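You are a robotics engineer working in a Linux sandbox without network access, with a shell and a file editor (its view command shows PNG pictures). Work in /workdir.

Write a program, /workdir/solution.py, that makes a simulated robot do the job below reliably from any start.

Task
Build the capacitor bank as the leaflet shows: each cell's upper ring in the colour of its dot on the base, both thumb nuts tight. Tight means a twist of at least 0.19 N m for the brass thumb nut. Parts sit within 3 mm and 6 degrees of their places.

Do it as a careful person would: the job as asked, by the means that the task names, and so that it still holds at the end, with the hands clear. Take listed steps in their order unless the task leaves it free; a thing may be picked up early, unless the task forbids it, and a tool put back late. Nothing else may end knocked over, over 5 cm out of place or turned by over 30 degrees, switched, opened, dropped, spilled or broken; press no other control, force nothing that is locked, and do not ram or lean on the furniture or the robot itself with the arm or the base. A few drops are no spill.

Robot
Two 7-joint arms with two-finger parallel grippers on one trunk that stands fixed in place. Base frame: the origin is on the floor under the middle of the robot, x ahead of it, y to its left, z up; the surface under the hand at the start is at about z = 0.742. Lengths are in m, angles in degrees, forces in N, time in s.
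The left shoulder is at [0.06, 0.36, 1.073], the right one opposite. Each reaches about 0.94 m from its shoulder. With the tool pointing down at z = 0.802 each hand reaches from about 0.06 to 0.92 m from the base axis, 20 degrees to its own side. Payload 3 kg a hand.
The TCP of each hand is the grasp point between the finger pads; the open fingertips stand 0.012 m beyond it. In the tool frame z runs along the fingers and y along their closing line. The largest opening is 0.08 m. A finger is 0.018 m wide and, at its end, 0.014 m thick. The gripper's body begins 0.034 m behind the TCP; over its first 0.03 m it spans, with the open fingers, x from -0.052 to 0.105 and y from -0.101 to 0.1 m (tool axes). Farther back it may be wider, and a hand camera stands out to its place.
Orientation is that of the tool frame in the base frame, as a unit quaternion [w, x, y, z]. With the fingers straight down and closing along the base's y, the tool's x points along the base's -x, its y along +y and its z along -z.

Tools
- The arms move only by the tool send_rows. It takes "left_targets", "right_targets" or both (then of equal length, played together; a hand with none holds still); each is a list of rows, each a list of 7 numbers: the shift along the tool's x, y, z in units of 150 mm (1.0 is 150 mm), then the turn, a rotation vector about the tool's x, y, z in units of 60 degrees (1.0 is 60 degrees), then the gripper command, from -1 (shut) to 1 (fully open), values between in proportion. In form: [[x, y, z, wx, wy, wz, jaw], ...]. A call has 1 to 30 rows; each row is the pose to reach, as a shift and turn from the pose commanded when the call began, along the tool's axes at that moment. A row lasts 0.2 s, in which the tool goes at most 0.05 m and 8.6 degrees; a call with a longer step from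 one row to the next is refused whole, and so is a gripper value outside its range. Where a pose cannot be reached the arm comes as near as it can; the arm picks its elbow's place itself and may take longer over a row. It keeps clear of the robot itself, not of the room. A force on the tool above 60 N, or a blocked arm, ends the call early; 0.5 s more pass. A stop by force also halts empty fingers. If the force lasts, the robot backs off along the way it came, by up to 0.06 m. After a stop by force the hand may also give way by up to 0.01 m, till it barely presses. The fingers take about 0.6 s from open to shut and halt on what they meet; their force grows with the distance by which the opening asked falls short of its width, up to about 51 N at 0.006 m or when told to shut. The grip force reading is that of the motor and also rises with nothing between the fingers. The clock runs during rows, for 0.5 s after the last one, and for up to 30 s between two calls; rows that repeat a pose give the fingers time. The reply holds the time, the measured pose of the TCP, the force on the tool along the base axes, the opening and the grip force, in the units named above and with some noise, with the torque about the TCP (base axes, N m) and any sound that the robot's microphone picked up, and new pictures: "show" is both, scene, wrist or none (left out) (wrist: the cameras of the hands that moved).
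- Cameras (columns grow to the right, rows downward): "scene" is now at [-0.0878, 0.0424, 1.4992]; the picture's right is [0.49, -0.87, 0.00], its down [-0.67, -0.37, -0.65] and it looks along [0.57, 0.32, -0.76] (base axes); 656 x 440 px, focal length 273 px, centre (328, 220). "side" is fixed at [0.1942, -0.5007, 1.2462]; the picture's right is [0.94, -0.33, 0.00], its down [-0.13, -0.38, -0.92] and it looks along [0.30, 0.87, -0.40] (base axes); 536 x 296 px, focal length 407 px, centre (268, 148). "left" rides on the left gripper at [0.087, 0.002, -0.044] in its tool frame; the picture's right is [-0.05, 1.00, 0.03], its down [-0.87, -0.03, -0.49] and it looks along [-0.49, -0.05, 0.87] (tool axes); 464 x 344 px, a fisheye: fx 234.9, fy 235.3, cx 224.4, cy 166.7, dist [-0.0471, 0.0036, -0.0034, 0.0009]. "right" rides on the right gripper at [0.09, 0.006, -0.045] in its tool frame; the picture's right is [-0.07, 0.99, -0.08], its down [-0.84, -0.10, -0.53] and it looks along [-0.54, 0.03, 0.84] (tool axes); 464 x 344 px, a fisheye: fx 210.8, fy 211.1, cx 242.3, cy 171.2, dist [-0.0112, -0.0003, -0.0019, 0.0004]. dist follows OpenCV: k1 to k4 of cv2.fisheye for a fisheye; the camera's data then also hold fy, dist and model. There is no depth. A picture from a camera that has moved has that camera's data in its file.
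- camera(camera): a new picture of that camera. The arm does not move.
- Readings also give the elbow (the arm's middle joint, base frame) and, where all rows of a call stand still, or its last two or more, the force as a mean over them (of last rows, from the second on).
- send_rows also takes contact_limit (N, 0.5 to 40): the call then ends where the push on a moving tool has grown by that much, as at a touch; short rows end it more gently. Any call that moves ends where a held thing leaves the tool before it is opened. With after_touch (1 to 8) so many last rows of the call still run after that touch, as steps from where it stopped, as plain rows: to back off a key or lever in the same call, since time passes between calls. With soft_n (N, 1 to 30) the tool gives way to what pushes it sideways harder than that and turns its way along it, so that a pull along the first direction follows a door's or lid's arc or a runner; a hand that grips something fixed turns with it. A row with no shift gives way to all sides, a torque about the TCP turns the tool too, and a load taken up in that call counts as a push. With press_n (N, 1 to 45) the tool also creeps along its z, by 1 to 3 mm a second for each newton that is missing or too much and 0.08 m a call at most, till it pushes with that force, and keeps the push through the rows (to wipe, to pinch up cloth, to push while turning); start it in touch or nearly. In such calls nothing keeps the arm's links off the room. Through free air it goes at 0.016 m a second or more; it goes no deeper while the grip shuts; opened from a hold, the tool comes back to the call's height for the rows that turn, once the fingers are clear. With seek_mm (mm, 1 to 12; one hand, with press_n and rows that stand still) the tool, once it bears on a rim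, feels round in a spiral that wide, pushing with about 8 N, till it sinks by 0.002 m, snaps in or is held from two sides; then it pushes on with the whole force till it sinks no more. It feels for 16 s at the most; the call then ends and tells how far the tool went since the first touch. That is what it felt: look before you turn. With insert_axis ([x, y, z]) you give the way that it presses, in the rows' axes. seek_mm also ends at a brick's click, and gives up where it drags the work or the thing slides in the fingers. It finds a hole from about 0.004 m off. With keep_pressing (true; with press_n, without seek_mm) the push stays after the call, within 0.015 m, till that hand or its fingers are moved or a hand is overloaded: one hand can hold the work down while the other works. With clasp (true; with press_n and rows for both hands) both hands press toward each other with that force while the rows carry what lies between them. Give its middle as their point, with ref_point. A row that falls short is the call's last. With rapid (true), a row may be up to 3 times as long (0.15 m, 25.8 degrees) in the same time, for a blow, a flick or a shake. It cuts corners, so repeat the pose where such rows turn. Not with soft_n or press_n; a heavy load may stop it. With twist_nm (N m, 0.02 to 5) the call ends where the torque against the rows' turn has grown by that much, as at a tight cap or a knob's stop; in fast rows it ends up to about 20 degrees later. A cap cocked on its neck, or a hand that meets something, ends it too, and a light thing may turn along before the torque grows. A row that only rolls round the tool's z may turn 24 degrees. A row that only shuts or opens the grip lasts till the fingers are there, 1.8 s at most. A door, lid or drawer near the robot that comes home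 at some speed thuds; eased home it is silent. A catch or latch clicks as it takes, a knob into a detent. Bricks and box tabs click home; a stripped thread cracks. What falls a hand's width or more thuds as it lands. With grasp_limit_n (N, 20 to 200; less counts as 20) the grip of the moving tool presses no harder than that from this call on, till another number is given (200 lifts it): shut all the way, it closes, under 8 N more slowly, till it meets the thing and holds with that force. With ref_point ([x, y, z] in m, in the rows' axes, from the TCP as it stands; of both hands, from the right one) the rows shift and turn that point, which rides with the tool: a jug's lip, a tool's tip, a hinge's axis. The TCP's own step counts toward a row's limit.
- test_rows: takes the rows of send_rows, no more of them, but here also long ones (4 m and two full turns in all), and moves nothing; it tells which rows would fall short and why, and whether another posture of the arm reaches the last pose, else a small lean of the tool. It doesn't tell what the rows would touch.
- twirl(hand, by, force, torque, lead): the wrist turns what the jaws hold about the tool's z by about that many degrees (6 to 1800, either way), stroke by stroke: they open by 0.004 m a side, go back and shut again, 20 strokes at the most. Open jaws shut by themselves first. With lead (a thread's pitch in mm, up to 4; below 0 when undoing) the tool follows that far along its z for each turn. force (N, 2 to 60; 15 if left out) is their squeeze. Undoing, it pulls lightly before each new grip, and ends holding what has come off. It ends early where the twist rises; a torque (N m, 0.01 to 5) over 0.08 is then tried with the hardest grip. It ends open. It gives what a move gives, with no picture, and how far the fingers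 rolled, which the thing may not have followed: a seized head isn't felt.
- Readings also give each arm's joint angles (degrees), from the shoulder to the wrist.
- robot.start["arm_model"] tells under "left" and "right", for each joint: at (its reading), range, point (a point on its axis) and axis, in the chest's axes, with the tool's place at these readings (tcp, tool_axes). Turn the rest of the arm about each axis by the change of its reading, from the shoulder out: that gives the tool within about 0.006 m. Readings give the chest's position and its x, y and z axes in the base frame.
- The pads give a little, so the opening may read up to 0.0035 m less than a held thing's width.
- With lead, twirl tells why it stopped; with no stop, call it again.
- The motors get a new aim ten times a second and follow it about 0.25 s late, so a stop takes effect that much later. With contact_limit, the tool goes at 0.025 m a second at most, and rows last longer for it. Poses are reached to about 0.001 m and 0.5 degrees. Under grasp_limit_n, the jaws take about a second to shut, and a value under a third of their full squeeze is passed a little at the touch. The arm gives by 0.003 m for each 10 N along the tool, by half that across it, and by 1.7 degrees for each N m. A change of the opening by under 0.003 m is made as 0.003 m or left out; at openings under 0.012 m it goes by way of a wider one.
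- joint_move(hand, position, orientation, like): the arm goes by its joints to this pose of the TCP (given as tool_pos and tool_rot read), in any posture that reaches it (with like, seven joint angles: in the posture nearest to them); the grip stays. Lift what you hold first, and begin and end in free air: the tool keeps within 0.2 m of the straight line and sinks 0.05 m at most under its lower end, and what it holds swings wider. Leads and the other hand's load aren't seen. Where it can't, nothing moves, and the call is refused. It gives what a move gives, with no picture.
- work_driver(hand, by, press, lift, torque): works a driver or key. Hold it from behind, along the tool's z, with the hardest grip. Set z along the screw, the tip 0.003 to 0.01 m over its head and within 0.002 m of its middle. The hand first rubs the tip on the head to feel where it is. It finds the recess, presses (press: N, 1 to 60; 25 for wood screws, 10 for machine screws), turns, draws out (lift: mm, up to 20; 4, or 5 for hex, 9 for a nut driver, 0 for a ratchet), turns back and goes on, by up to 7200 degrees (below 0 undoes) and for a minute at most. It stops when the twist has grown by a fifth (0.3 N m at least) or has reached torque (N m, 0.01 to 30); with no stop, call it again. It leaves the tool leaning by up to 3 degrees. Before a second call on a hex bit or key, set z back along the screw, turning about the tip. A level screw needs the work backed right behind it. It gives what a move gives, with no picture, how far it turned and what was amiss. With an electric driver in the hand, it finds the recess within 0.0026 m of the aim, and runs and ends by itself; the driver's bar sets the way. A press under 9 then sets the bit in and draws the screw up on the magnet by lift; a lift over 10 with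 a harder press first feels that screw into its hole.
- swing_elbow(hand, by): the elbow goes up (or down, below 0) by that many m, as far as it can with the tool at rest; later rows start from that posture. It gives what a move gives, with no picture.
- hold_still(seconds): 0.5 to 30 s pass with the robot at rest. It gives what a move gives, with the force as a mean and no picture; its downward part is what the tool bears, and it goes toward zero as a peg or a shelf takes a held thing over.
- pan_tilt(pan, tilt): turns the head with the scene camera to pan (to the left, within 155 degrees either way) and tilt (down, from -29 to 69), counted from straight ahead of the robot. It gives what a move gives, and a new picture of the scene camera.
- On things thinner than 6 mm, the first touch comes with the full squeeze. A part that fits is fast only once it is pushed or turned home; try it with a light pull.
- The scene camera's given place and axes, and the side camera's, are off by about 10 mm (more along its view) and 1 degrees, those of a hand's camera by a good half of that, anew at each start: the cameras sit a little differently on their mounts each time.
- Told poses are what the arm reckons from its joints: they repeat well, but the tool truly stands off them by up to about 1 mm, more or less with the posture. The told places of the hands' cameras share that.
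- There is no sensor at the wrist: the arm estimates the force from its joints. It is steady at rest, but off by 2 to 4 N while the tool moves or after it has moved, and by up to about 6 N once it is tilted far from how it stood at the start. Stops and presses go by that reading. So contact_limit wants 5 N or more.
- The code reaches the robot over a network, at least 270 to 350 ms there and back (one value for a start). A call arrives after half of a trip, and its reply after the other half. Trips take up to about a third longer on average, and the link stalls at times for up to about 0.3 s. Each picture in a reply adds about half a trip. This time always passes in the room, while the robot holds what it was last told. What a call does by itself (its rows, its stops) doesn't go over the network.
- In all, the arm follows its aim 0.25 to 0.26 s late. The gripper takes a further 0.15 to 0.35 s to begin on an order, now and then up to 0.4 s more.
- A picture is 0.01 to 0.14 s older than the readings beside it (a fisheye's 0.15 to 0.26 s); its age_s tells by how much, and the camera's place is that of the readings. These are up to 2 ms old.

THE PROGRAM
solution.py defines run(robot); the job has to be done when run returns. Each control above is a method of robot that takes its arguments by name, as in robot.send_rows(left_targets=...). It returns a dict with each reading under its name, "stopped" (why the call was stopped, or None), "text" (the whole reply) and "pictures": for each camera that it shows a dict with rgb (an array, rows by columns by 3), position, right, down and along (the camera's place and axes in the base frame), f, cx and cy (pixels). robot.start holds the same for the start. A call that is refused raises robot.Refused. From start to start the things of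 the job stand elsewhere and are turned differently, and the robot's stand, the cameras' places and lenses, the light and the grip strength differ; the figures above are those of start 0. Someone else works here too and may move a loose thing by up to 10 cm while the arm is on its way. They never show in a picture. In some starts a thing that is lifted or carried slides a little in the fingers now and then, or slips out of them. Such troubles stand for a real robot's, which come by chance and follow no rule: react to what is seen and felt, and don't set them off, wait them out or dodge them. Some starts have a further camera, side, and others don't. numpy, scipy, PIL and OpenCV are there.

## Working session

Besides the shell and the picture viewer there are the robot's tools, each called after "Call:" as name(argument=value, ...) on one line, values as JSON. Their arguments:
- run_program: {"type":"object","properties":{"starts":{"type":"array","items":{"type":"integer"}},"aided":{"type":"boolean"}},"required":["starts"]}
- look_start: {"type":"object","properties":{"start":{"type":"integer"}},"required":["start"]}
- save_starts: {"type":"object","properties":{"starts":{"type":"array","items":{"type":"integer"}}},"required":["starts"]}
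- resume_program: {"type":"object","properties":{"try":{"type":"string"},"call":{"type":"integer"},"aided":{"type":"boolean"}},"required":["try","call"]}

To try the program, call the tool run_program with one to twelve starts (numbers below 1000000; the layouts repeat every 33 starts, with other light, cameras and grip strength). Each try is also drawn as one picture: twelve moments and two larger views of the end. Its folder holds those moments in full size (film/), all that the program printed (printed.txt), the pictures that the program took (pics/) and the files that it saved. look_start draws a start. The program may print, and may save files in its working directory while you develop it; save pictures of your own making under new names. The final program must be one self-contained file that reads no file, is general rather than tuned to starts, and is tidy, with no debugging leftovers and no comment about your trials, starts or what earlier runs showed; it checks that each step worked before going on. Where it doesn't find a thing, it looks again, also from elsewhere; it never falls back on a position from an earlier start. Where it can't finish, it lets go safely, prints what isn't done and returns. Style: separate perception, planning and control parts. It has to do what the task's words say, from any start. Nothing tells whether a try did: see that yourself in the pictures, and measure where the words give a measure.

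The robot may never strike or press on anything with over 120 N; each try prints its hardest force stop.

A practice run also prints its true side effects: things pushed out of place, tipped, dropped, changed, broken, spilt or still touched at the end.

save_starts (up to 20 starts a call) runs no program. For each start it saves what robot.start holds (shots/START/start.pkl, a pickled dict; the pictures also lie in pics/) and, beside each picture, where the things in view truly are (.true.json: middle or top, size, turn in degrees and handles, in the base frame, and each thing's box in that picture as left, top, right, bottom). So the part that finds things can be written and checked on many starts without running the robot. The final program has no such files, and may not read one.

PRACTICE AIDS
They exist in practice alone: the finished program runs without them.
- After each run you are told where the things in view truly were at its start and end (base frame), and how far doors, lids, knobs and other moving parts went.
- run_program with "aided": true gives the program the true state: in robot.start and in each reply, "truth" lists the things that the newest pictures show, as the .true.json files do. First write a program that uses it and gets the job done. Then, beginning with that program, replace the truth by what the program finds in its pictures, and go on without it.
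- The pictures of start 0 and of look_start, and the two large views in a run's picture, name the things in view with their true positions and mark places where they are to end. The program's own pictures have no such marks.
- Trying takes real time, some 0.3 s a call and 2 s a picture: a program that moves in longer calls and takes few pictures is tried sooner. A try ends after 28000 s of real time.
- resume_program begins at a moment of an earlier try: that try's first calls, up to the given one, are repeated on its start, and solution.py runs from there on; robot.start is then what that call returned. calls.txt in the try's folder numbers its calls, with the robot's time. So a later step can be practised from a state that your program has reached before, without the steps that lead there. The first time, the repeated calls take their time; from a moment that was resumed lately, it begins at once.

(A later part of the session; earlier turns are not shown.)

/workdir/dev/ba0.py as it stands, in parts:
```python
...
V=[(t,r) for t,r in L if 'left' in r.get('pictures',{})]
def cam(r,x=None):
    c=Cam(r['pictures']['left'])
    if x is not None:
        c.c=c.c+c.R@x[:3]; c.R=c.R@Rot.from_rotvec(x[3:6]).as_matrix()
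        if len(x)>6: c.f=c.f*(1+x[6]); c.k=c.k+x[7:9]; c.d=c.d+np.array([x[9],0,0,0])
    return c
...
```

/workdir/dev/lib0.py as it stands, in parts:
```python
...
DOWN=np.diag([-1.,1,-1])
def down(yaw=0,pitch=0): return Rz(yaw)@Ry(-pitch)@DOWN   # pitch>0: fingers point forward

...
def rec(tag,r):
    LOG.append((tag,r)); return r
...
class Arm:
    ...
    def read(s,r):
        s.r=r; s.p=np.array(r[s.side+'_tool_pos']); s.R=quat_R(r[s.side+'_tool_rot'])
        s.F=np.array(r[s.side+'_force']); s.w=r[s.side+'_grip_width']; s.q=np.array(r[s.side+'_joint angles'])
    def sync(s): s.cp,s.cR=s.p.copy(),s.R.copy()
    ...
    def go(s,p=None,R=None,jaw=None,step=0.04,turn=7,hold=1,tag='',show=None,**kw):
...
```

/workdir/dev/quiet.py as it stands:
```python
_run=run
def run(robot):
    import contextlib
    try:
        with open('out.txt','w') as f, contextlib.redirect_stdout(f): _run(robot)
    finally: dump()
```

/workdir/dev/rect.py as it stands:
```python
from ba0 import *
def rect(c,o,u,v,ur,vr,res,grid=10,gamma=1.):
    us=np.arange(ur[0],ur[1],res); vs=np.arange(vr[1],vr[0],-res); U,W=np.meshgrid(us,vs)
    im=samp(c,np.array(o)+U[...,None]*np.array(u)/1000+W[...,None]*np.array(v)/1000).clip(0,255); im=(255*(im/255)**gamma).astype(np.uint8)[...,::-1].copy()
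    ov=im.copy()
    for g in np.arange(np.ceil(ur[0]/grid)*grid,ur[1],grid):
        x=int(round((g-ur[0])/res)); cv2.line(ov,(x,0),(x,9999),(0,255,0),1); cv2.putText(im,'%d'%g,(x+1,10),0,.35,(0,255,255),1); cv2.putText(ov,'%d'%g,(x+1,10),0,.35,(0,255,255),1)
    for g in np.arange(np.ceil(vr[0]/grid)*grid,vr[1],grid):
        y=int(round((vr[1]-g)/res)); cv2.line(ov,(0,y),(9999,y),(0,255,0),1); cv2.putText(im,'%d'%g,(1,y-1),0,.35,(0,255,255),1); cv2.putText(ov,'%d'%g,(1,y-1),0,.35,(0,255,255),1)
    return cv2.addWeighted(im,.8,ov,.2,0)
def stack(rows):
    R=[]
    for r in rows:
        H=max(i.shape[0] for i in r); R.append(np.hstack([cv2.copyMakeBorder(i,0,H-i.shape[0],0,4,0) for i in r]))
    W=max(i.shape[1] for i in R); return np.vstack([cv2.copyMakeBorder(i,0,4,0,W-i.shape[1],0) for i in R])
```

View /workdir/v/a.png

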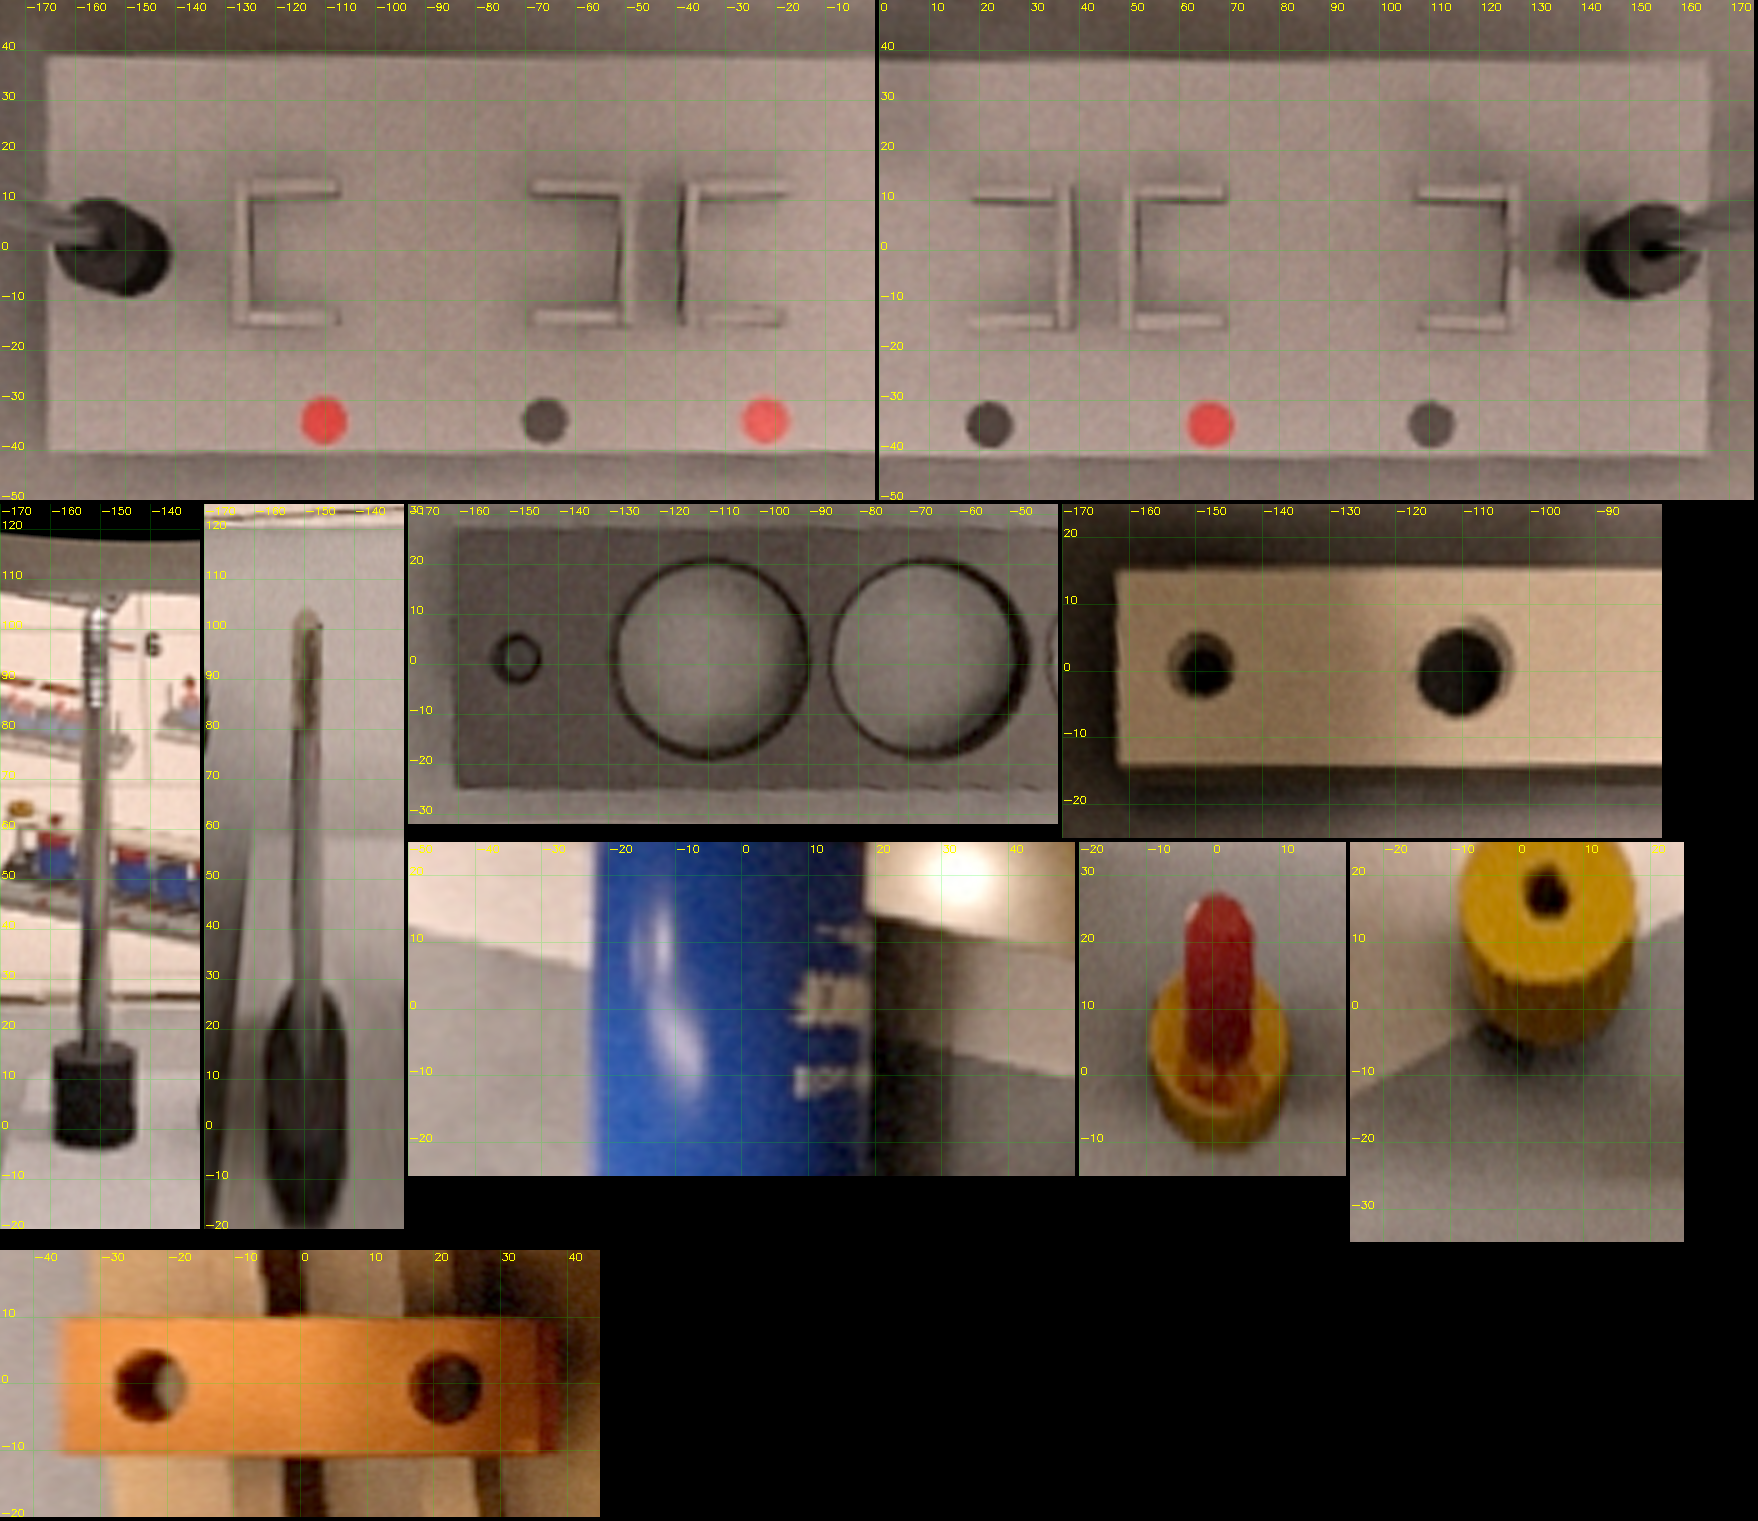

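```bash
cd /workdir; cat > dev/kin0.py <<'E'
class Kin:
    def __init__(self, model, chest):
        self.at = np.radians(model["at"]); self.limits = np.radians(model["range"])
        self.points = np.array(model["point"]) + chest
        self.axes = np.array(model["axis"]); self.axes/=np.linalg.norm(self.axes,axis=1)[:,None]
        self.tcp = np.array(model["tcp"]) + chest
        self.tool = Rot.from_matrix(np.array(model["tool_axes"]).T).as_matrix()
        self.sign = np.sign(self.axes[0][2]); self.shoulder=self.points[0]
    def forward(self, q):
        n=len(q); R=np.tile(np.eye(3),(n,1,1)); t=np.zeros((n,3)); pts=[]; axs=[]
        for j in range(7):
            p=R@self.points[j]+t; pts.append(p); axs.append(R@self.axes[j])
            K=np.cross(np.eye(3),self.axes[j]); d=(q[:,j]-self.at[j])[:,None,None]
            R=R@(np.eye(3)+np.sin(d)*K+(1-np.cos(d))*(K@K)); t=p-R@self.points[j]
        return R@self.tcp+t, R@self.tool, np.stack(pts,1), np.stack(axs,1)
    def solve(self,p,R,q=None,margin=3,iters=60):
        p=np.atleast_2d(p); R=R.reshape(-1,3,3)
        lo,hi=self.limits[:,0]+np.radians(margin),self.limits[:,1]-np.radians(margin); lo=lo.copy(); lo[3]=np.radians(30)
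        if q is None:
            az=np.arctan2(p[:,1]-self.shoulder[1],p[:,0]-self.shoulder[0]); M=R@DOWN
            yaw=np.arctan2(M[:,1,0]-M[:,0,1],M[:,0,0]+M[:,1,1]); mid=self.limits[6].mean()
            q=np.tile(np.radians([0,30,0,110,0,40,0.]),(len(p),1)); q[:,0]=self.sign*az
            q[:,6]=(self.sign*(az-yaw)-mid+np.pi)%(2*np.pi)-np.pi+mid
        q=np.clip(q,lo,hi)
        for _ in range(iters):
            x,M,pts,axs=self.forward(q)
            e=np.concatenate([p-x,.3*Rot.from_matrix(R@M.transpose(0,2,1)).as_rotvec()],1)
            J=np.concatenate([np.cross(axs,x[:,None]-pts),.3*axs],2)
            w=np.clip(np.minimum(q-lo,hi-q)/.35,.02,1)[...,None]
            dq=((J*w)@np.linalg.solve(J.transpose(0,2,1)@(J*w)+1e-4*np.eye(6),e[...,None]))[...,0]
            q=np.clip(q+dq/np.maximum(1,abs(dq).max(1,keepdims=True)/.25),lo,hi)
        return q,np.linalg.norm(e,axis=1)
E
cat > dev/e4.py <<'E'
def run(robot):
    L=Arm(robot,'left'); Rr=Arm(robot,'right')
    rec('start',robot.start)
    K=Kin(robot.start['arm_model']['left'],np.array(robot.start['chest position']))
    Rr.go([0.45,-0.45,1.06],tag='park')
    def jm(p,R,tag):
        q,e=K.solve(p,R); print(tag,'ik',np.degrees(q[0]).round(1),e)
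        try: r=robot.joint_move(hand='left',position=list(map(float,p)),orientation=[float(v) for v in np.roll(Rot.from_matrix(R).as_quat(),1)],like=np.degrees(q[0]).tolist())
        except robot.Refused as ex: print('  refused',ex); return False
        L.read(r); L.cp,L.cR=np.array(p,float),R
        def rep(): print('   t',L.r['clock'],((L.p-p)*1000).round(1),Rot.from_matrix(L.R@R.T).as_rotvec(degrees=True).round(2),L.q,L.F,L.r['stopped'],(K.forward(np.radians(L.q)[None])[0][0]-L.p)*1000)
        rep()
        for i in range(2): L.read(robot.hold_still(seconds=.5)); rep()
        return True
    jm([.6,.05,.95],down(-95),'a'); print(L.r['text'][:60],[k for k in L.r])
    jm([.6,.05,.95],down(60),'b')
    jm([.5,.3,.92],down(-180),'c')
    jm([.6,.05,.95],down(0,45),'d')
    jm([.55,.3,.95],down(-60,45),'e')
    jm([.55,.3,.95],down(-170,45),'f')
    jm([.31,.36,.88],down(-90,0),'near')
    print(robot.test_rows(left_targets=[[0,0,.1/.15,0,0,0,1]]))
    print(robot.test_rows(left_targets=[[0,0,.05/.15,0,0,0,1],[0,6,0,0,0,0,1]]))
    jm([.31,.36,.88],down(0,0),'near')
    jm([.31,.36,.88],down(-170,45),'near')
    jm([.6,.05,.74],down(-95),'into table')
    jm([.6,.3,.95],down(0),'g')
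    a=np.radians(12)
    jm([.06+.85*np.cos(a),.36+.85*np.sin(a),.85],down(12,47),'far')
    for d in (.85,.87,.88,.885,.89,.895,.9):
        L.go([.06+d*np.cos(a),.36+d*np.sin(a),.815],hold=2,tag=f'far{d}'); print(K.solve(L.cp,L.cR)[1],L.r['text'].split('head pan')[1][20:])
    L.sync(); L.go([.06+.85*np.cos(a),.36+.85*np.sin(a),.87],down(12,47)); L.go([.7,.4,.95],down(0))
    jm([.6,.045,.92],down(-95),'base')
    L.go([.592,.043,.78],jaw=-1,hold=3,tag='above')
    for i in range(3): L.go(hold=1,tag='still')
    for d in ([.0005,0,0],[.0005,0,0],[0,.0005,0],[0,-.001,0],[-.001,0,0]): L.go(L.cp+d,hold=1,tag='nudge')
    for lim,step in ((6,.005),(6,.001),(10,.002)):
        L.go([.592,.043,.755],step=step,contact_limit=lim,tag='touch',hold=0); print(L.r['text'][:200])
        L.go(hold=2,tag='still')
        L.go(L.cp+[0,0,.01],tag='up',hold=2)
E
cat dev/lib0.py dev/kin0.py dev/e4.py dev/quiet.py | grep -v "into table" > solution.py
```

```text
(no output)
```

Call:
run_program(starts=[4], aided=true)

```text
start 4: the program ran to its end; ended at 141 s after 66 calls; force stops 3, the hardest at 291 N; side effects: none; picture: runs/008_start4/film.png
truly, at the start (base frame, m): blue cell middle [0.525, 0.438, 0.756], turned 45.0 degrees; blue cell middle [0.546, 0.273, 0.782], turned -158.0 degrees; blue cell middle [0.616, 0.348, 0.782], turned -18.0 degrees; blue cell middle [0.706, 0.439, 0.756], turned 48.0 degrees; blue cell middle [0.456, 0.334, 0.756], turned 173.0 degrees; blue cell middle [0.693, 0.28, 0.782], turned 173.0 degrees; copper link middle [0.4, -0.187, 0.755], turned 80.0 degrees; copper link middle [0.462, -0.189, 0.755], turned -103.0 degrees; copper link middle [0.513, -0.198, 0.755], turned -88.0 degrees; copper link middle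 [0.573, -0.2, 0.755], turned -130.0 degrees; copper link middle [0.624, -0.207, 0.755], turned 77.0 degrees; cell frame middle [0.488, 0.053, 0.743], turned -99.0 degrees; clamp bar middle [0.41, 0.07, 0.742], turned -105.0 degrees; red terminal post middle [0.689, -0.381, 0.749], turned 103.0 degrees; black terminal post middle [0.712, -0.225, 0.749], turned 81.0 degrees; brass thumb nut middle [0.4, -0.308, 0.745], turned 106.0 degrees
truly, at the end (base frame, m): blue cell middle [0.525, 0.438, 0.756], turned 45.0 degrees; blue cell middle [0.546, 0.273, 0.782], turned -158.0 degrees; blue cell middle [0.616, 0.348, 0.782], turned -18.0 degrees; blue cell middle [0.706, 0.439, 0.756], turned 48.0 degrees; blue cell middle [0.456, 0.334, 0.756], turned 173.0 degrees; blue cell middle [0.693, 0.28, 0.782], turned 173.0 degrees; copper link middle [0.4, -0.187, 0.755], turned 80.0 degrees; copper link middle [0.462, -0.189, 0.755], turned -103.0 degrees; copper link middle [0.513, -0.198, 0.755], turned -88.0 degrees; copper link middle [0.573, -0.2, 0.755], turned -130.0 degrees; copper link middle [0.624, -0.207, 0.755], turned 77.0 degrees; cell frame middle [0.488, 0.053, 0.743], turned -99.0 degrees; clamp bar middle [0.41, 0.07, 0.742], turned -105.0 degrees; red terminal post middle [0.689, -0.381, 0.749], turned 103.0 degrees; black terminal post middle [0.712, -0.225, 0.749], turned 81.0 degrees; brass thumb nut middle [0.4, -0.308, 0.745], turned 106.0 degrees
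```

```bash
cd /workdir; cut -c1-330 runs/008_start4/out.txt | grep -v "^left_\|^right_"
```

```text
park t 2.9 err [-0.1 -0.7 -0.5] [ 0.   -0.11  0.  ] p [ 0.4499 -0.4507  1.0595] F [ 1.1 -1.1  0.3] w 0.08 q [  0.2 -25.7 -12.6 146.1  -6.2  59.2  -8. ] stop None
a ik [ 29.9  20.4   0.  109.6   0.   50.  -65.1] [0.]
   t 5.7 [ 0.2 -0.3 -0.9] [ 0.16 -0.01 -0.11] [ 29.6  20.5   0.3 109.4  -0.3  50.2 -65. ] [0.6 1.6 1.2] None [0.2619 0.1528 0.9445]
   t 7.0 [ 0.2  0.1 -0.7] [ 0.16 -0.01  0.06] [ 29.6  20.5   0.3 109.5  -0.3  50.1 -64.9] [0.8 1.8 1.2] None [-0.0168 -0.0904  0.1382]
   t 8.4 [ 0.2  0.1 -0.7] [ 0.16 -0.01  0.06] [ 29.6  20.5   0.3 109.5  -0.3  50.1 -64.9] [0.7 1.8 1.1] None [-0.0168 -0.0904  0.1382]
clock: 8.4
b ik [ 29.9  20.4   0.  109.6   0.   50.   89.9] [0.]
   t 13.2 [0.3 0.4 0.1] [ 0.26  0.02 -0.1 ] [ 30.6  20.4  -0.8 109.4   0.1  50.3  89.7] [-0.1 -0.2  0.2] None [0.2706 0.0212 0.8972]
   t 14.5 [0.2 0.3 0.2] [ 0.26  0.02 -0.1 ] [ 30.6  20.4  -0.8 109.4   0.1  50.3  89.6] [ 0.  -0.2  0.1] None [0.3707 0.1212 0.7972]
   t 15.9 [0.3 0.4 0.2] [ 0.26  0.02 -0.1 ] [ 30.6  20.4  -0.8 109.4   0.1  50.3  89.6] [-0.2 -0.3  0. ] None [0.2707 0.0212 0.7972]
c ik [   7.8   -2.8    0.   147.5   -0.    35.3 -172.2] [0.]
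   t 23.1 [0.1 0.  0.4] [-0.11  0.11 -0.  ] [   6.8   -2.8    0.9  147.5    0.2   35.4 -172.4] [ 0.4 -0.5  1.8] None [-0.3025  0.5412 -0.5452]
   t 24.5 [ 0.1 -0.1  0.3] [-0.11  0.11  0.11] [   6.8   -2.8    0.9  147.4    0.2   35.5 -172.3] [ 0.3 -0.4  1.7] None [0.1563 0.5773 0.0601]
   t 25.9 [ 0.1 -0.1  0.3] [-0.11  0.11  0.11] [   6.8   -2.8    0.9  147.4    0.2   35.5 -172.3] [ 0.4 -0.4  1.7] None [0.1563 0.5773 0.0601]
d ik [ 86.5  28.9 -62.8 127.2 -63.7  -1.  100. ] [0.]
   t 33.4 [0.2 0.  0.1] [ 0.11 -0.13  0.04] [ 87.2  29.4 -63.5 127.5 -62.   -1.4  98.7] [ 1.6 -0.2  0. ] None [-0.425   0.1043  0.0007]
   t 34.8 [0.1 0.  0. ] [ 0.15 -0.13 -0.06] [ 87.2  29.5 -63.5 127.5 -62.   -1.4  98.7] [ 1.5 -0.3 -0.1] None [-0.3355  0.3191 -0.4854]
   t 36.2 [0.1 0.  0.1] [ 0.15 -0.13 -0.06] [ 87.2  29.5 -63.5 127.5 -62.   -1.4  98.7] [ 1.6 -0.2 -0.3] None [-0.3355  0.3191 -0.5854]
e ik [ -25.9   -1.2   25.9  144.4   77.6   39.4 -124.7] [0.]
   t 42.5 [-0.2 -0.4  0. ] [0.2  0.15 0.21] [  -3.8   -1.2    4.   144.6   77.2   38.5 -124.1] [ 1.3  0.8 -0.3] None [-0.3761  0.4417 -0.4135]
   t 43.8 [-0.2 -0.5 -0.1] [0.17 0.17 0.3 ] [  -3.8   -1.2    4.   144.5   77.2   38.5 -124. ] [ 1.1  0.7 -0.4] None [0.393  0.5381 0.4094]
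   t 45.2 [-0.2 -0.5  0. ] [0.17 0.17 0.3 ] [  -3.8   -1.2    4.   144.5   77.2   38.5 -124. ] [ 1.1  0.9 -0.4] None [0.393  0.5381 0.3094]
f ik [   0.5   26.4    2.8  100.2    8.3   97.5 -168.7] [0.]
   t 47.9 [ 0.1 -0.1 -0.7] [-0.15  0.19 -0.14] [  -2.2   26.6    5.9  100.2    7.5   97.5 -168. ] [0.7 0.  2.5] None [-0.6975 -0.2461 -0.1862]
   t 49.3 [ 0.1 -0.4 -0.2] [-0.16  0.08  0.12] [  -2.2   26.5    5.9  100.2    7.6   97.4 -167.9] [0.6 0.1 2.5] None [-0.1068 -0.3238  0.0786]
   t 50.7 [ 0.1 -0.4 -0.3] [-0.16  0.08  0.12] [  -2.2   26.5    5.9  100.2    7.6   97.4 -167.9] [0.5 0.  2.5] None [-0.1068 -0.3238  0.1786]
near ik [ -54.1  -95.6   87.6  171.    87.9   95.9 -139.3] [0.0413]
   t 56.8 [ 0.1  0.3 -0.2] [0.   0.   0.32] [  84.6   19.4  -96.4  155.2 -142.4  -32.8   45.2] [1.8 0.9 1. ] None [-0.15   -0.4416 -0.0662]
   t 58.2 [ 0.2  0.  -0.2] [ 0.   -0.16  0.16] [  84.7   19.4  -96.5  155.2 -142.4  -32.8   45.1] [1.9 0.6 1.1] None [-0.1387 -0.156   0.078 ]
   t 59.5 [ 0.2  0.  -0.2] [ 0.   -0.16  0.16] [  84.7   19.4  -96.5  155.2 -142.4  -32.8   45.1] [1.8 0.6 1.1] None [-0.1387 -0.156   0.078 ]
{'stopped': None, 'text': 'every row is in reach', 'every row is in reach': '', 'truth': [{'name': 'blue cell', 'centre': [0.525, 0.438, 0.756], 'size': [0.036, 0.036, 0.08], 'yaw': 45.0, 'tilt': 90, 'foot_top_z': [0.735, 0.776]}, {'name': 'blue cell', 'centre': [0.546, 0.273, 0.782], 'size': [0.036, 0.036, 0.08], 'yaw': -158.0,
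{'stopped': None, 'text': 'left hand would fall short: row 2 (row 2: joint 5, 6 at its end (1 is at the shoulder); short by 0.754 m and 0.0 degrees; no clear posture reaches the last pose from here)', 'left hand would fall short': 'row 2 (row 2: joint 5, 6 at its end (1 is at the shoulder); short by 0.754 m and 0.0 degrees; no c
near ik [-54.  -95.6  87.6 171.   87.9  95.9 -49.3] [0.0414]
   t 68.0 [0.5 0.4 0.3] [ 0.11 -0.23 -0.11] [ -85.1   19.2   96.9  155.2  142.5  -32.7 -135.1] [0.6 1.1 0.4] None [-0.0475 -0.1658  0.0837]
   t 69.4 [0.5 0.4 0.2] [ 0.11 -0.23 -0.11] [ -85.    19.2   96.9  155.2  142.4  -32.7 -135. ] [0.7 1.2 0.6] None [ 0.1823 -0.374   0.1851]
   t 70.8 [0.5 0.4 0.2] [ 0.11 -0.23 -0.11] [ -85.    19.2   96.9  155.2  142.4  -32.7 -135. ] [0.7 1.1 0.6] None [ 0.1823 -0.374   0.1851]
near ik [  -4.5   -0.4    1.2  152.5    4.9   72.7 -176.8] [0.]
   t 75.2 [0.2 0.5 0.1] [-0.24 -0.07 -0.09] [ -17.1   -0.4   13.6  152.5    5.1   72.8 -177.1] [-0.3  1.2  2.5] None [-0.0741 -0.14    0.2673]
   t 76.6 [0.3 0.3 0.1] [-0.2  -0.03  0.02] [ -17.1   -0.4   13.6  152.5    5.1   72.8 -177.1] [-0.6  1.1  2.6] None [-0.1741  0.06    0.2673]
   t 78.0 [0.3 0.3 0.1] [-0.2  -0.03  0.02] [ -17.1   -0.4   13.6  152.5    5.1   72.8 -177.1] [-0.6  1.2  2.5] None [-0.1741  0.06    0.2673]
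g ik [  6.3   8.4   0.  127.2  -0.   44.4   6.3] [0.]
   t 83.4 [-0.5  0.3 -0.2] [ 0.    0.   -0.11] [  3.5   8.4   2.8 127.3  -0.5  44.4   6.6] [0.1 1.1 0.5] None [-0.0105  0.3512 -0.4057]
   t 84.8 [-0.5  0.3 -0.2] [ 0.    0.   -0.11] [  3.5   8.4   2.9 127.3  -0.5  44.4   6.6] [0.2 1.1 0.6] None [-0.1158 -0.6116 -0.3989]
   t 86.2 [-0.5  0.3 -0.2] [ 0.    0.   -0.11] [  3.5   8.4   2.9 127.3  -0.5  44.4   6.6] [0.1 1.2 0.6] None [-0.1158 -0.6116 -0.3989]
far ik [-12.   61.4   0.   75.8   0.   -4.1   0. ] [0.]
   t 88.1 [-129.7 -164.9   73.3] [-4.44 28.12 -6.33] [  0.8  29.3  -1.7 106.4  -1.5  25.8   6.2] [-0.7 -1.9  2.9] stopped (left hand): the force on the tool passed its limit at 291 N (the readings are from after the stop); the commanded pose is now the measured one [ 1.2537 -0.8624 -0.3656]
   t 89.5 [-129.6 -166.6   70.1] [-5.61 28.72 -7.55] [ -0.9  29.5   0.1 106.2   0.2  26.5   3.9] [ 1.4 -1.7  1.1] None [-0.1148 -0.2228  0.0755]
   t 90.9 [-129.6 -166.6   70.1] [-5.51 28.73 -7.51] [ -0.9  29.5   0.1 106.2   0.2  26.5   3.9] [ 1.3 -1.8  1.1] None [-0.1148 -0.2228  0.0755]
far0.85 t 92.5 err [-146.5 -168.6   75. ] [-5.66 28.71 -7.45] p [0.7449 0.3681 0.89  ] F [ 0.8 -2.1  1.2] w 0.08 q [ -0.8  30.2   0.1 110.4   0.3  21.5   4. ] stop None
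[0.] stops so far: 1, the hardest at 291 N
far0.87 t 94.0 err [-149.  -170.9   64.8] [-5.67 28.82 -7.44] p [0.762  0.37   0.8798] F [ 1.1 -0.8 -0.4] w 0.08 q [ -0.9  33.8   0.1 106.    0.3  22.4   3.8] stop None
[0.] stops so far: 1, the hardest at 291 N
far0.88 t 95.5 err [-150.1 -174.    60.1] [-5.34 28.74 -7.31] p [0.7707 0.369  0.8751] F [-0.2 -4.8  2.3] w 0.08 q [ -0.3  35.5  -0.4 103.8  -0.1  22.8   4.4] stop None
[0.] stops so far: 1, the hardest at 291 N
far0.885 t 97.1 err [-150.2 -175.6   58. ] [-5.   28.66 -6.91] p [0.7755 0.3684 0.873 ] F [-1.7 -4.3  2.2] w 0.08 q [  0.3  36.4  -1.  102.7  -0.4  22.9   5.1] stop None
[0.] stops so far: 1, the hardest at 291 N
far0.89 t 98.6 err [-151.4 -176.8   56.5] [-4.85 28.43 -6.61] p [0.7792 0.3682 0.8715] F [-2.2 -7.5  3.5] w 0.08 q [  0.6  37.1  -1.3 101.7  -0.6  23.    5.6] stop None
[0.] stops so far: 1, the hardest at 291 N
far0.895 t 100.2 err [-151.9 -178.5   53.7] [-4.85 28.43 -6.61] p [0.7835 0.3676 0.8687] F [-2.8 -6.9  4.2] w 0.08 q [  0.8  38.   -1.4 100.5  -0.7  23.3   5.8] stop None
[0.] stops so far: 1, the hardest at 291 N
far0.9 t 101.7 err [-152.2 -180.1   52.2] [-4.67 28.33 -6.42] p [0.7881 0.367  0.8672] F [-4.  -9.2  3.1] w 0.08 q [ 1.  38.8 -1.6 99.4 -0.8 23.5  6.2] stop None
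[0.] stops so far: 1, the hardest at 291 N
 t 103.2 err [ -94.  -165.9   -4.2] [-2.88 22.89 -2.34] p [0.7974 0.3708 0.8658] F [-6.1 -7.5  3.5] w 0.08 q [  6.6  40.1  -7.9 100.4  -2.7  16.4  13.1] stop stopped in row 3 (left hand): the force on the tool passed its limit at 70 N (the readings are from after the stop); the commanded pose is now the measured one
 t 104.9 err [ 28.3 -27.2 -32.8] [-0.46 -5.16 -1.38] p [0.7283 0.3728 0.9172] F [ 0.2 -3.4 -0.6] w 0.08 q [ -2.2  28.3   1.1 103.9   0.2  42.6  -2.9] stop stopped in row 5 (left hand): the force on the tool passed its limit at 60 N (the readings are from after the stop); the commanded pose is now the measured one
base ik [ 30.3  23.4   0.  109.9   0.   46.7 -64.7] [0.]
   t 107.4 [ 0.2 -0.5 -0.1] [ 0.08 -0.08  0.06] [ 30.1  23.4   0.2 109.9  -0.3  46.7 -64.5] [ 0.7 -2.1  1.2] None [-0.081   0.4248  0.1607]
   t 108.8 [ 0.2 -0.2 -0.1] [-0.01 -0.16  0.06] [ 30.1  23.4   0.2 109.9  -0.2  46.6 -64.5] [ 0.7 -1.4  1.7] None [ 0.1504 -0.1939  0.3145]
   t 110.2 [ 0.2 -0.2 -0.1] [-0.01 -0.16  0.06] [ 30.1  23.4   0.2 109.9  -0.2  46.6 -64.5] [ 0.5 -1.3  1.6] None [ 0.1504 -0.1939  0.3145]
above t 112.5 err [0.3 0.  0.2] [ 0.16 -0.01  0.06] p [0.5923 0.043  0.7802] F [1.  0.9 1. ] w 0.0 q [ 29.8  38.1   0.9 110.2  -1.3  31.8 -63.2] stop None
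still t 113.8 err [0.3 0.  0.3] [ 0.16 -0.01  0.06] p [0.5923 0.043  0.7803] F [1.3 0.9 1.1] w 0.0 q [ 29.8  38.1   0.9 110.2  -1.3  31.8 -63.2] stop None
still t 115.1 err [0.3 0.  0.3] [ 0.16 -0.01  0.06] p [0.5923 0.043  0.7803] F [1.3 1.1 0.9] w 0.0 q [ 29.8  38.1   0.9 110.2  -1.3  31.8 -63.2] stop None
still t 116.4 err [0.3 0.  0.3] [ 0.16 -0.01  0.06] p [0.5923 0.043  0.7803] F [1.1 1.  1. ] w 0.0 q [ 29.8  38.1   0.9 110.2  -1.3  31.8 -63.2] stop None
nudge t 117.7 err [-0.2  0.   0.3] [ 0.16 -0.01  0.06] p [0.5923 0.043  0.7803] F [1.1 0.9 1. ] w 0.0 q [ 29.8  38.1   0.9 110.2  -1.3  31.8 -63.2] stop None
nudge t 119.0 err [0.4 0.1 0.5] [ 0.16 -0.01  0.06] p [0.5934 0.0431 0.7805] F [1.1 0.8 1.3] w 0.0 q [ 29.8  38.2   0.9 110.   -1.3  31.9 -63.3] stop None
nudge t 120.3 err [ 0.4 -0.4  0.5] [ 0.16 -0.01  0.22] p [0.5934 0.0431 0.7805] F [1.1 0.8 1.3] w 0.0 q [ 29.8  38.2   0.9 110.   -1.3  31.9 -63.2] stop None
nudge t 121.7 err [0.4 0.6 0.5] [ 0.16 -0.01  0.22] p [0.5934 0.0431 0.7805] F [1.3 0.7 1.5] w 0.0 q [ 29.8  38.2   0.9 110.   -1.3  31.9 -63.2] stop None
nudge t 123.0 err [0.1 0.1 0.2] [ 0.16 -0.01  0.22] p [0.5921 0.0426 0.7802] F [1.2 0.9 1.1] w 0.0 q [ 29.9  38.1   0.9 110.2  -1.3  31.8 -63.1] stop None
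touch t 125.1 err [ 0.  -0.5  9. ] [0.08 0.08 0.06] p [0.592  0.0425 0.764 ] F [ 0.5 -0.7  1.3] w 0.0 q [ 29.7  40.2   1.1 109.5  -1.5  30.4 -63. ] stop stopped in row 6 (left hand): the force on the tool changed by as much as was asked; the commanded pose now lies on the row's line, as far along as the tool got
clock: 125.1
l
still t 126.6 err [0.2 0.  0. ] [ 0.08 -0.08  0.16] p [0.5922 0.0425 0.764 ] F [ 0.4 -0.9  1.3] w 0.0 q [ 29.7  40.2   1.1 109.5  -1.5  30.4 -63. ] stop None
up t 128.1 err [-0.3  0.   0.2] [ 0.08 -0.08 -0.  ] p [0.5917 0.0425 0.7742] F [ 0.9 -0.2  1.3] w 0.0 q [ 29.7  38.9   1.2 110.   -1.6  31.3 -62.9] stop None
touch t 131.9 err [ 0.1 -0.6  9.2] [ 0.   -0.    0.16] p [0.5921 0.0424 0.7642] F [ 0.9 -0.3  2.3] w 0.0 q [ 29.6  40.2   1.2 109.6  -1.7  30.4 -62.8] stop stopped in row 14 (left hand): the force on the tool changed by as much as was asked; the commanded pose now lies on the row's line, as far along as the tool got
clock: 131.9
still t 133.4 err [0. 0. 0.] [ 0.08 -0.08 -0.  ] p [0.5921 0.0424 0.7642] F [1.  0.  2.4] w 0.0 q [ 29.6  40.2   1.2 109.5  -1.7  30.4 -62.8] stop None
up t 134.9 err [-0.2  0.3 -0.6] [ 0.08 -0.08 -0.  ] p [0.5919 0.0427 0.7736] F [1.3 1.1 1.6] w 0.0 q [ 29.5  38.9   1.3 110.   -1.8  31.2 -62.8] stop None
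touch t 137.6 err [0.3 0.5 9.2] [ 0.08 -0.08 -0.  ] p [0.5923 0.0435 0.7642] F [0.7 0.2 2. ] w 0.0 q [ 29.3  40.2   1.4 109.6  -1.9  30.4 -62.8] stop stopped in row 9 (left hand): the force on the tool changed by as much as was asked; the commanded pose now lies on the row's line, as far along as the tool got
clock: 137.6
still t 139.1 err [ 0.1 -0.1  0. ] [-0.    0.   -0.16] p [0.5924 0.0434 0.7642] F [ 1.5 -0.7  0.8] w 0.0 q [ 29.3  40.2   1.4 109.6  -1.9  30.4 -62.8] stop None
up t 140.6 err [ 0.  -0.1  0.1] [0. 0. 0.] p [0.5923 0.0434 0.7743] F [ 1.3 -0.7  0.6] w 0.0 q [ 29.3  38.9   1.5 110.   -1.9  31.2 -62.8] stop None
```

View /workdir/runs/008_start4/film.png

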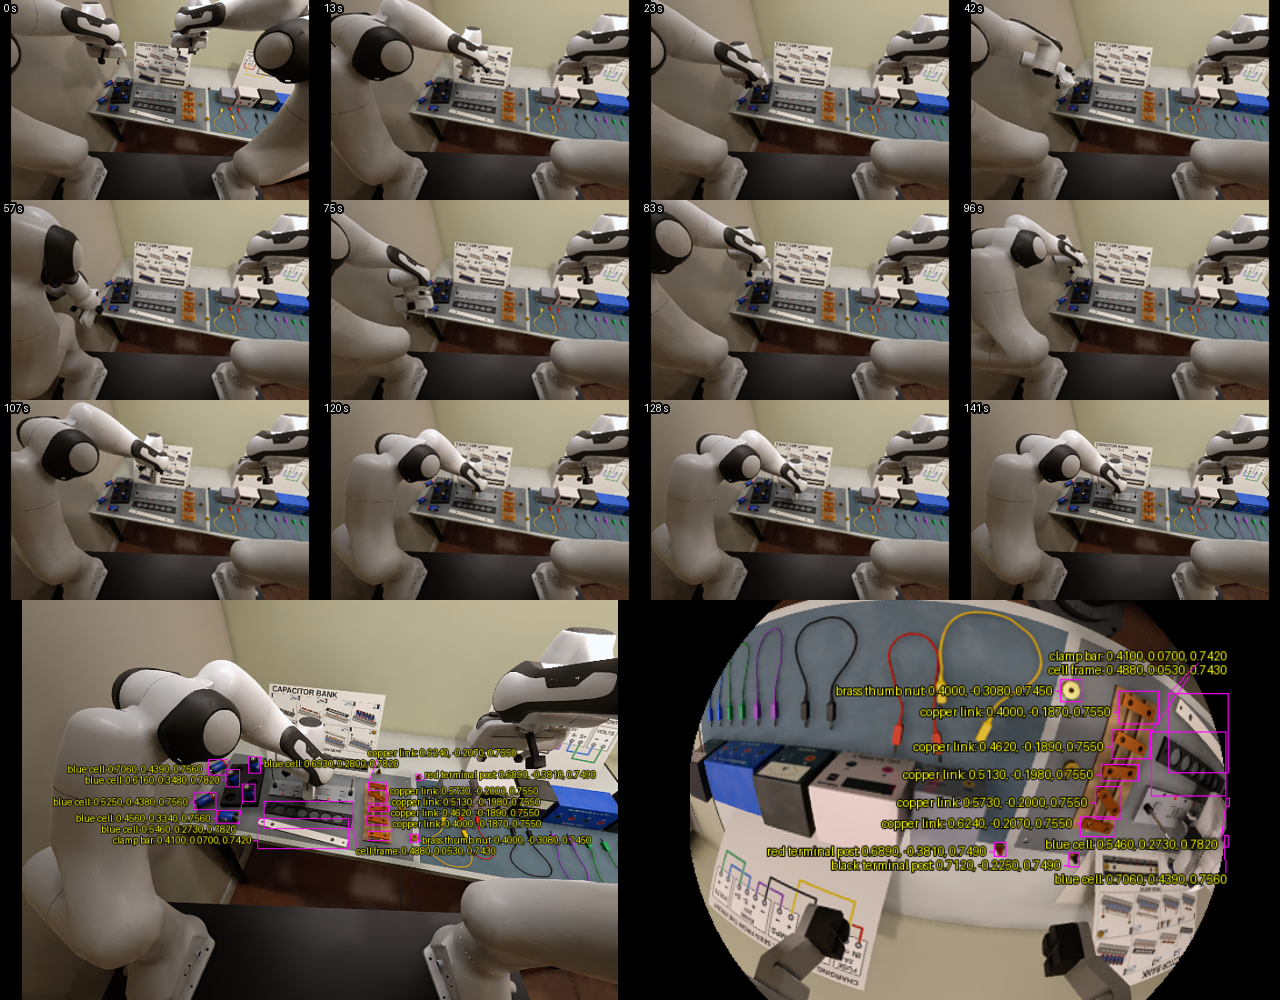

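```bash
cd /workdir/dev; python3 - <<'E'
from rect import *
L4=pickle.load(open('/workdir/runs/007_start4/log.pkl','rb'))
x4=np.r_[np.array([3.4356,-2.7531,-14.7006])/1000,np.radians([-0.4053,-0.1867,0.1993])]
x0=np.load('cal004.npy')[5:]
rows=[]
for r,x,z,y0 in((L4[0][1],x4,.738,200),(V[0][1],x0,.742,500)):
    c=cam(r,x)
    rows.append([cv2.resize(c.rgb[::-1,::-1,::-1],None,fx=1.3,fy=1.3)]+[rect(c,[0,0,zz],[0,-1,0],[1,0,0],(-y0-500,-y0),(100,1300),2.4,grid=100,gamma=.7) for zz in (z,0.08,0)])
cv2.imwrite('../v/a.png',stack(rows))
E
```

```text
(no output)
```

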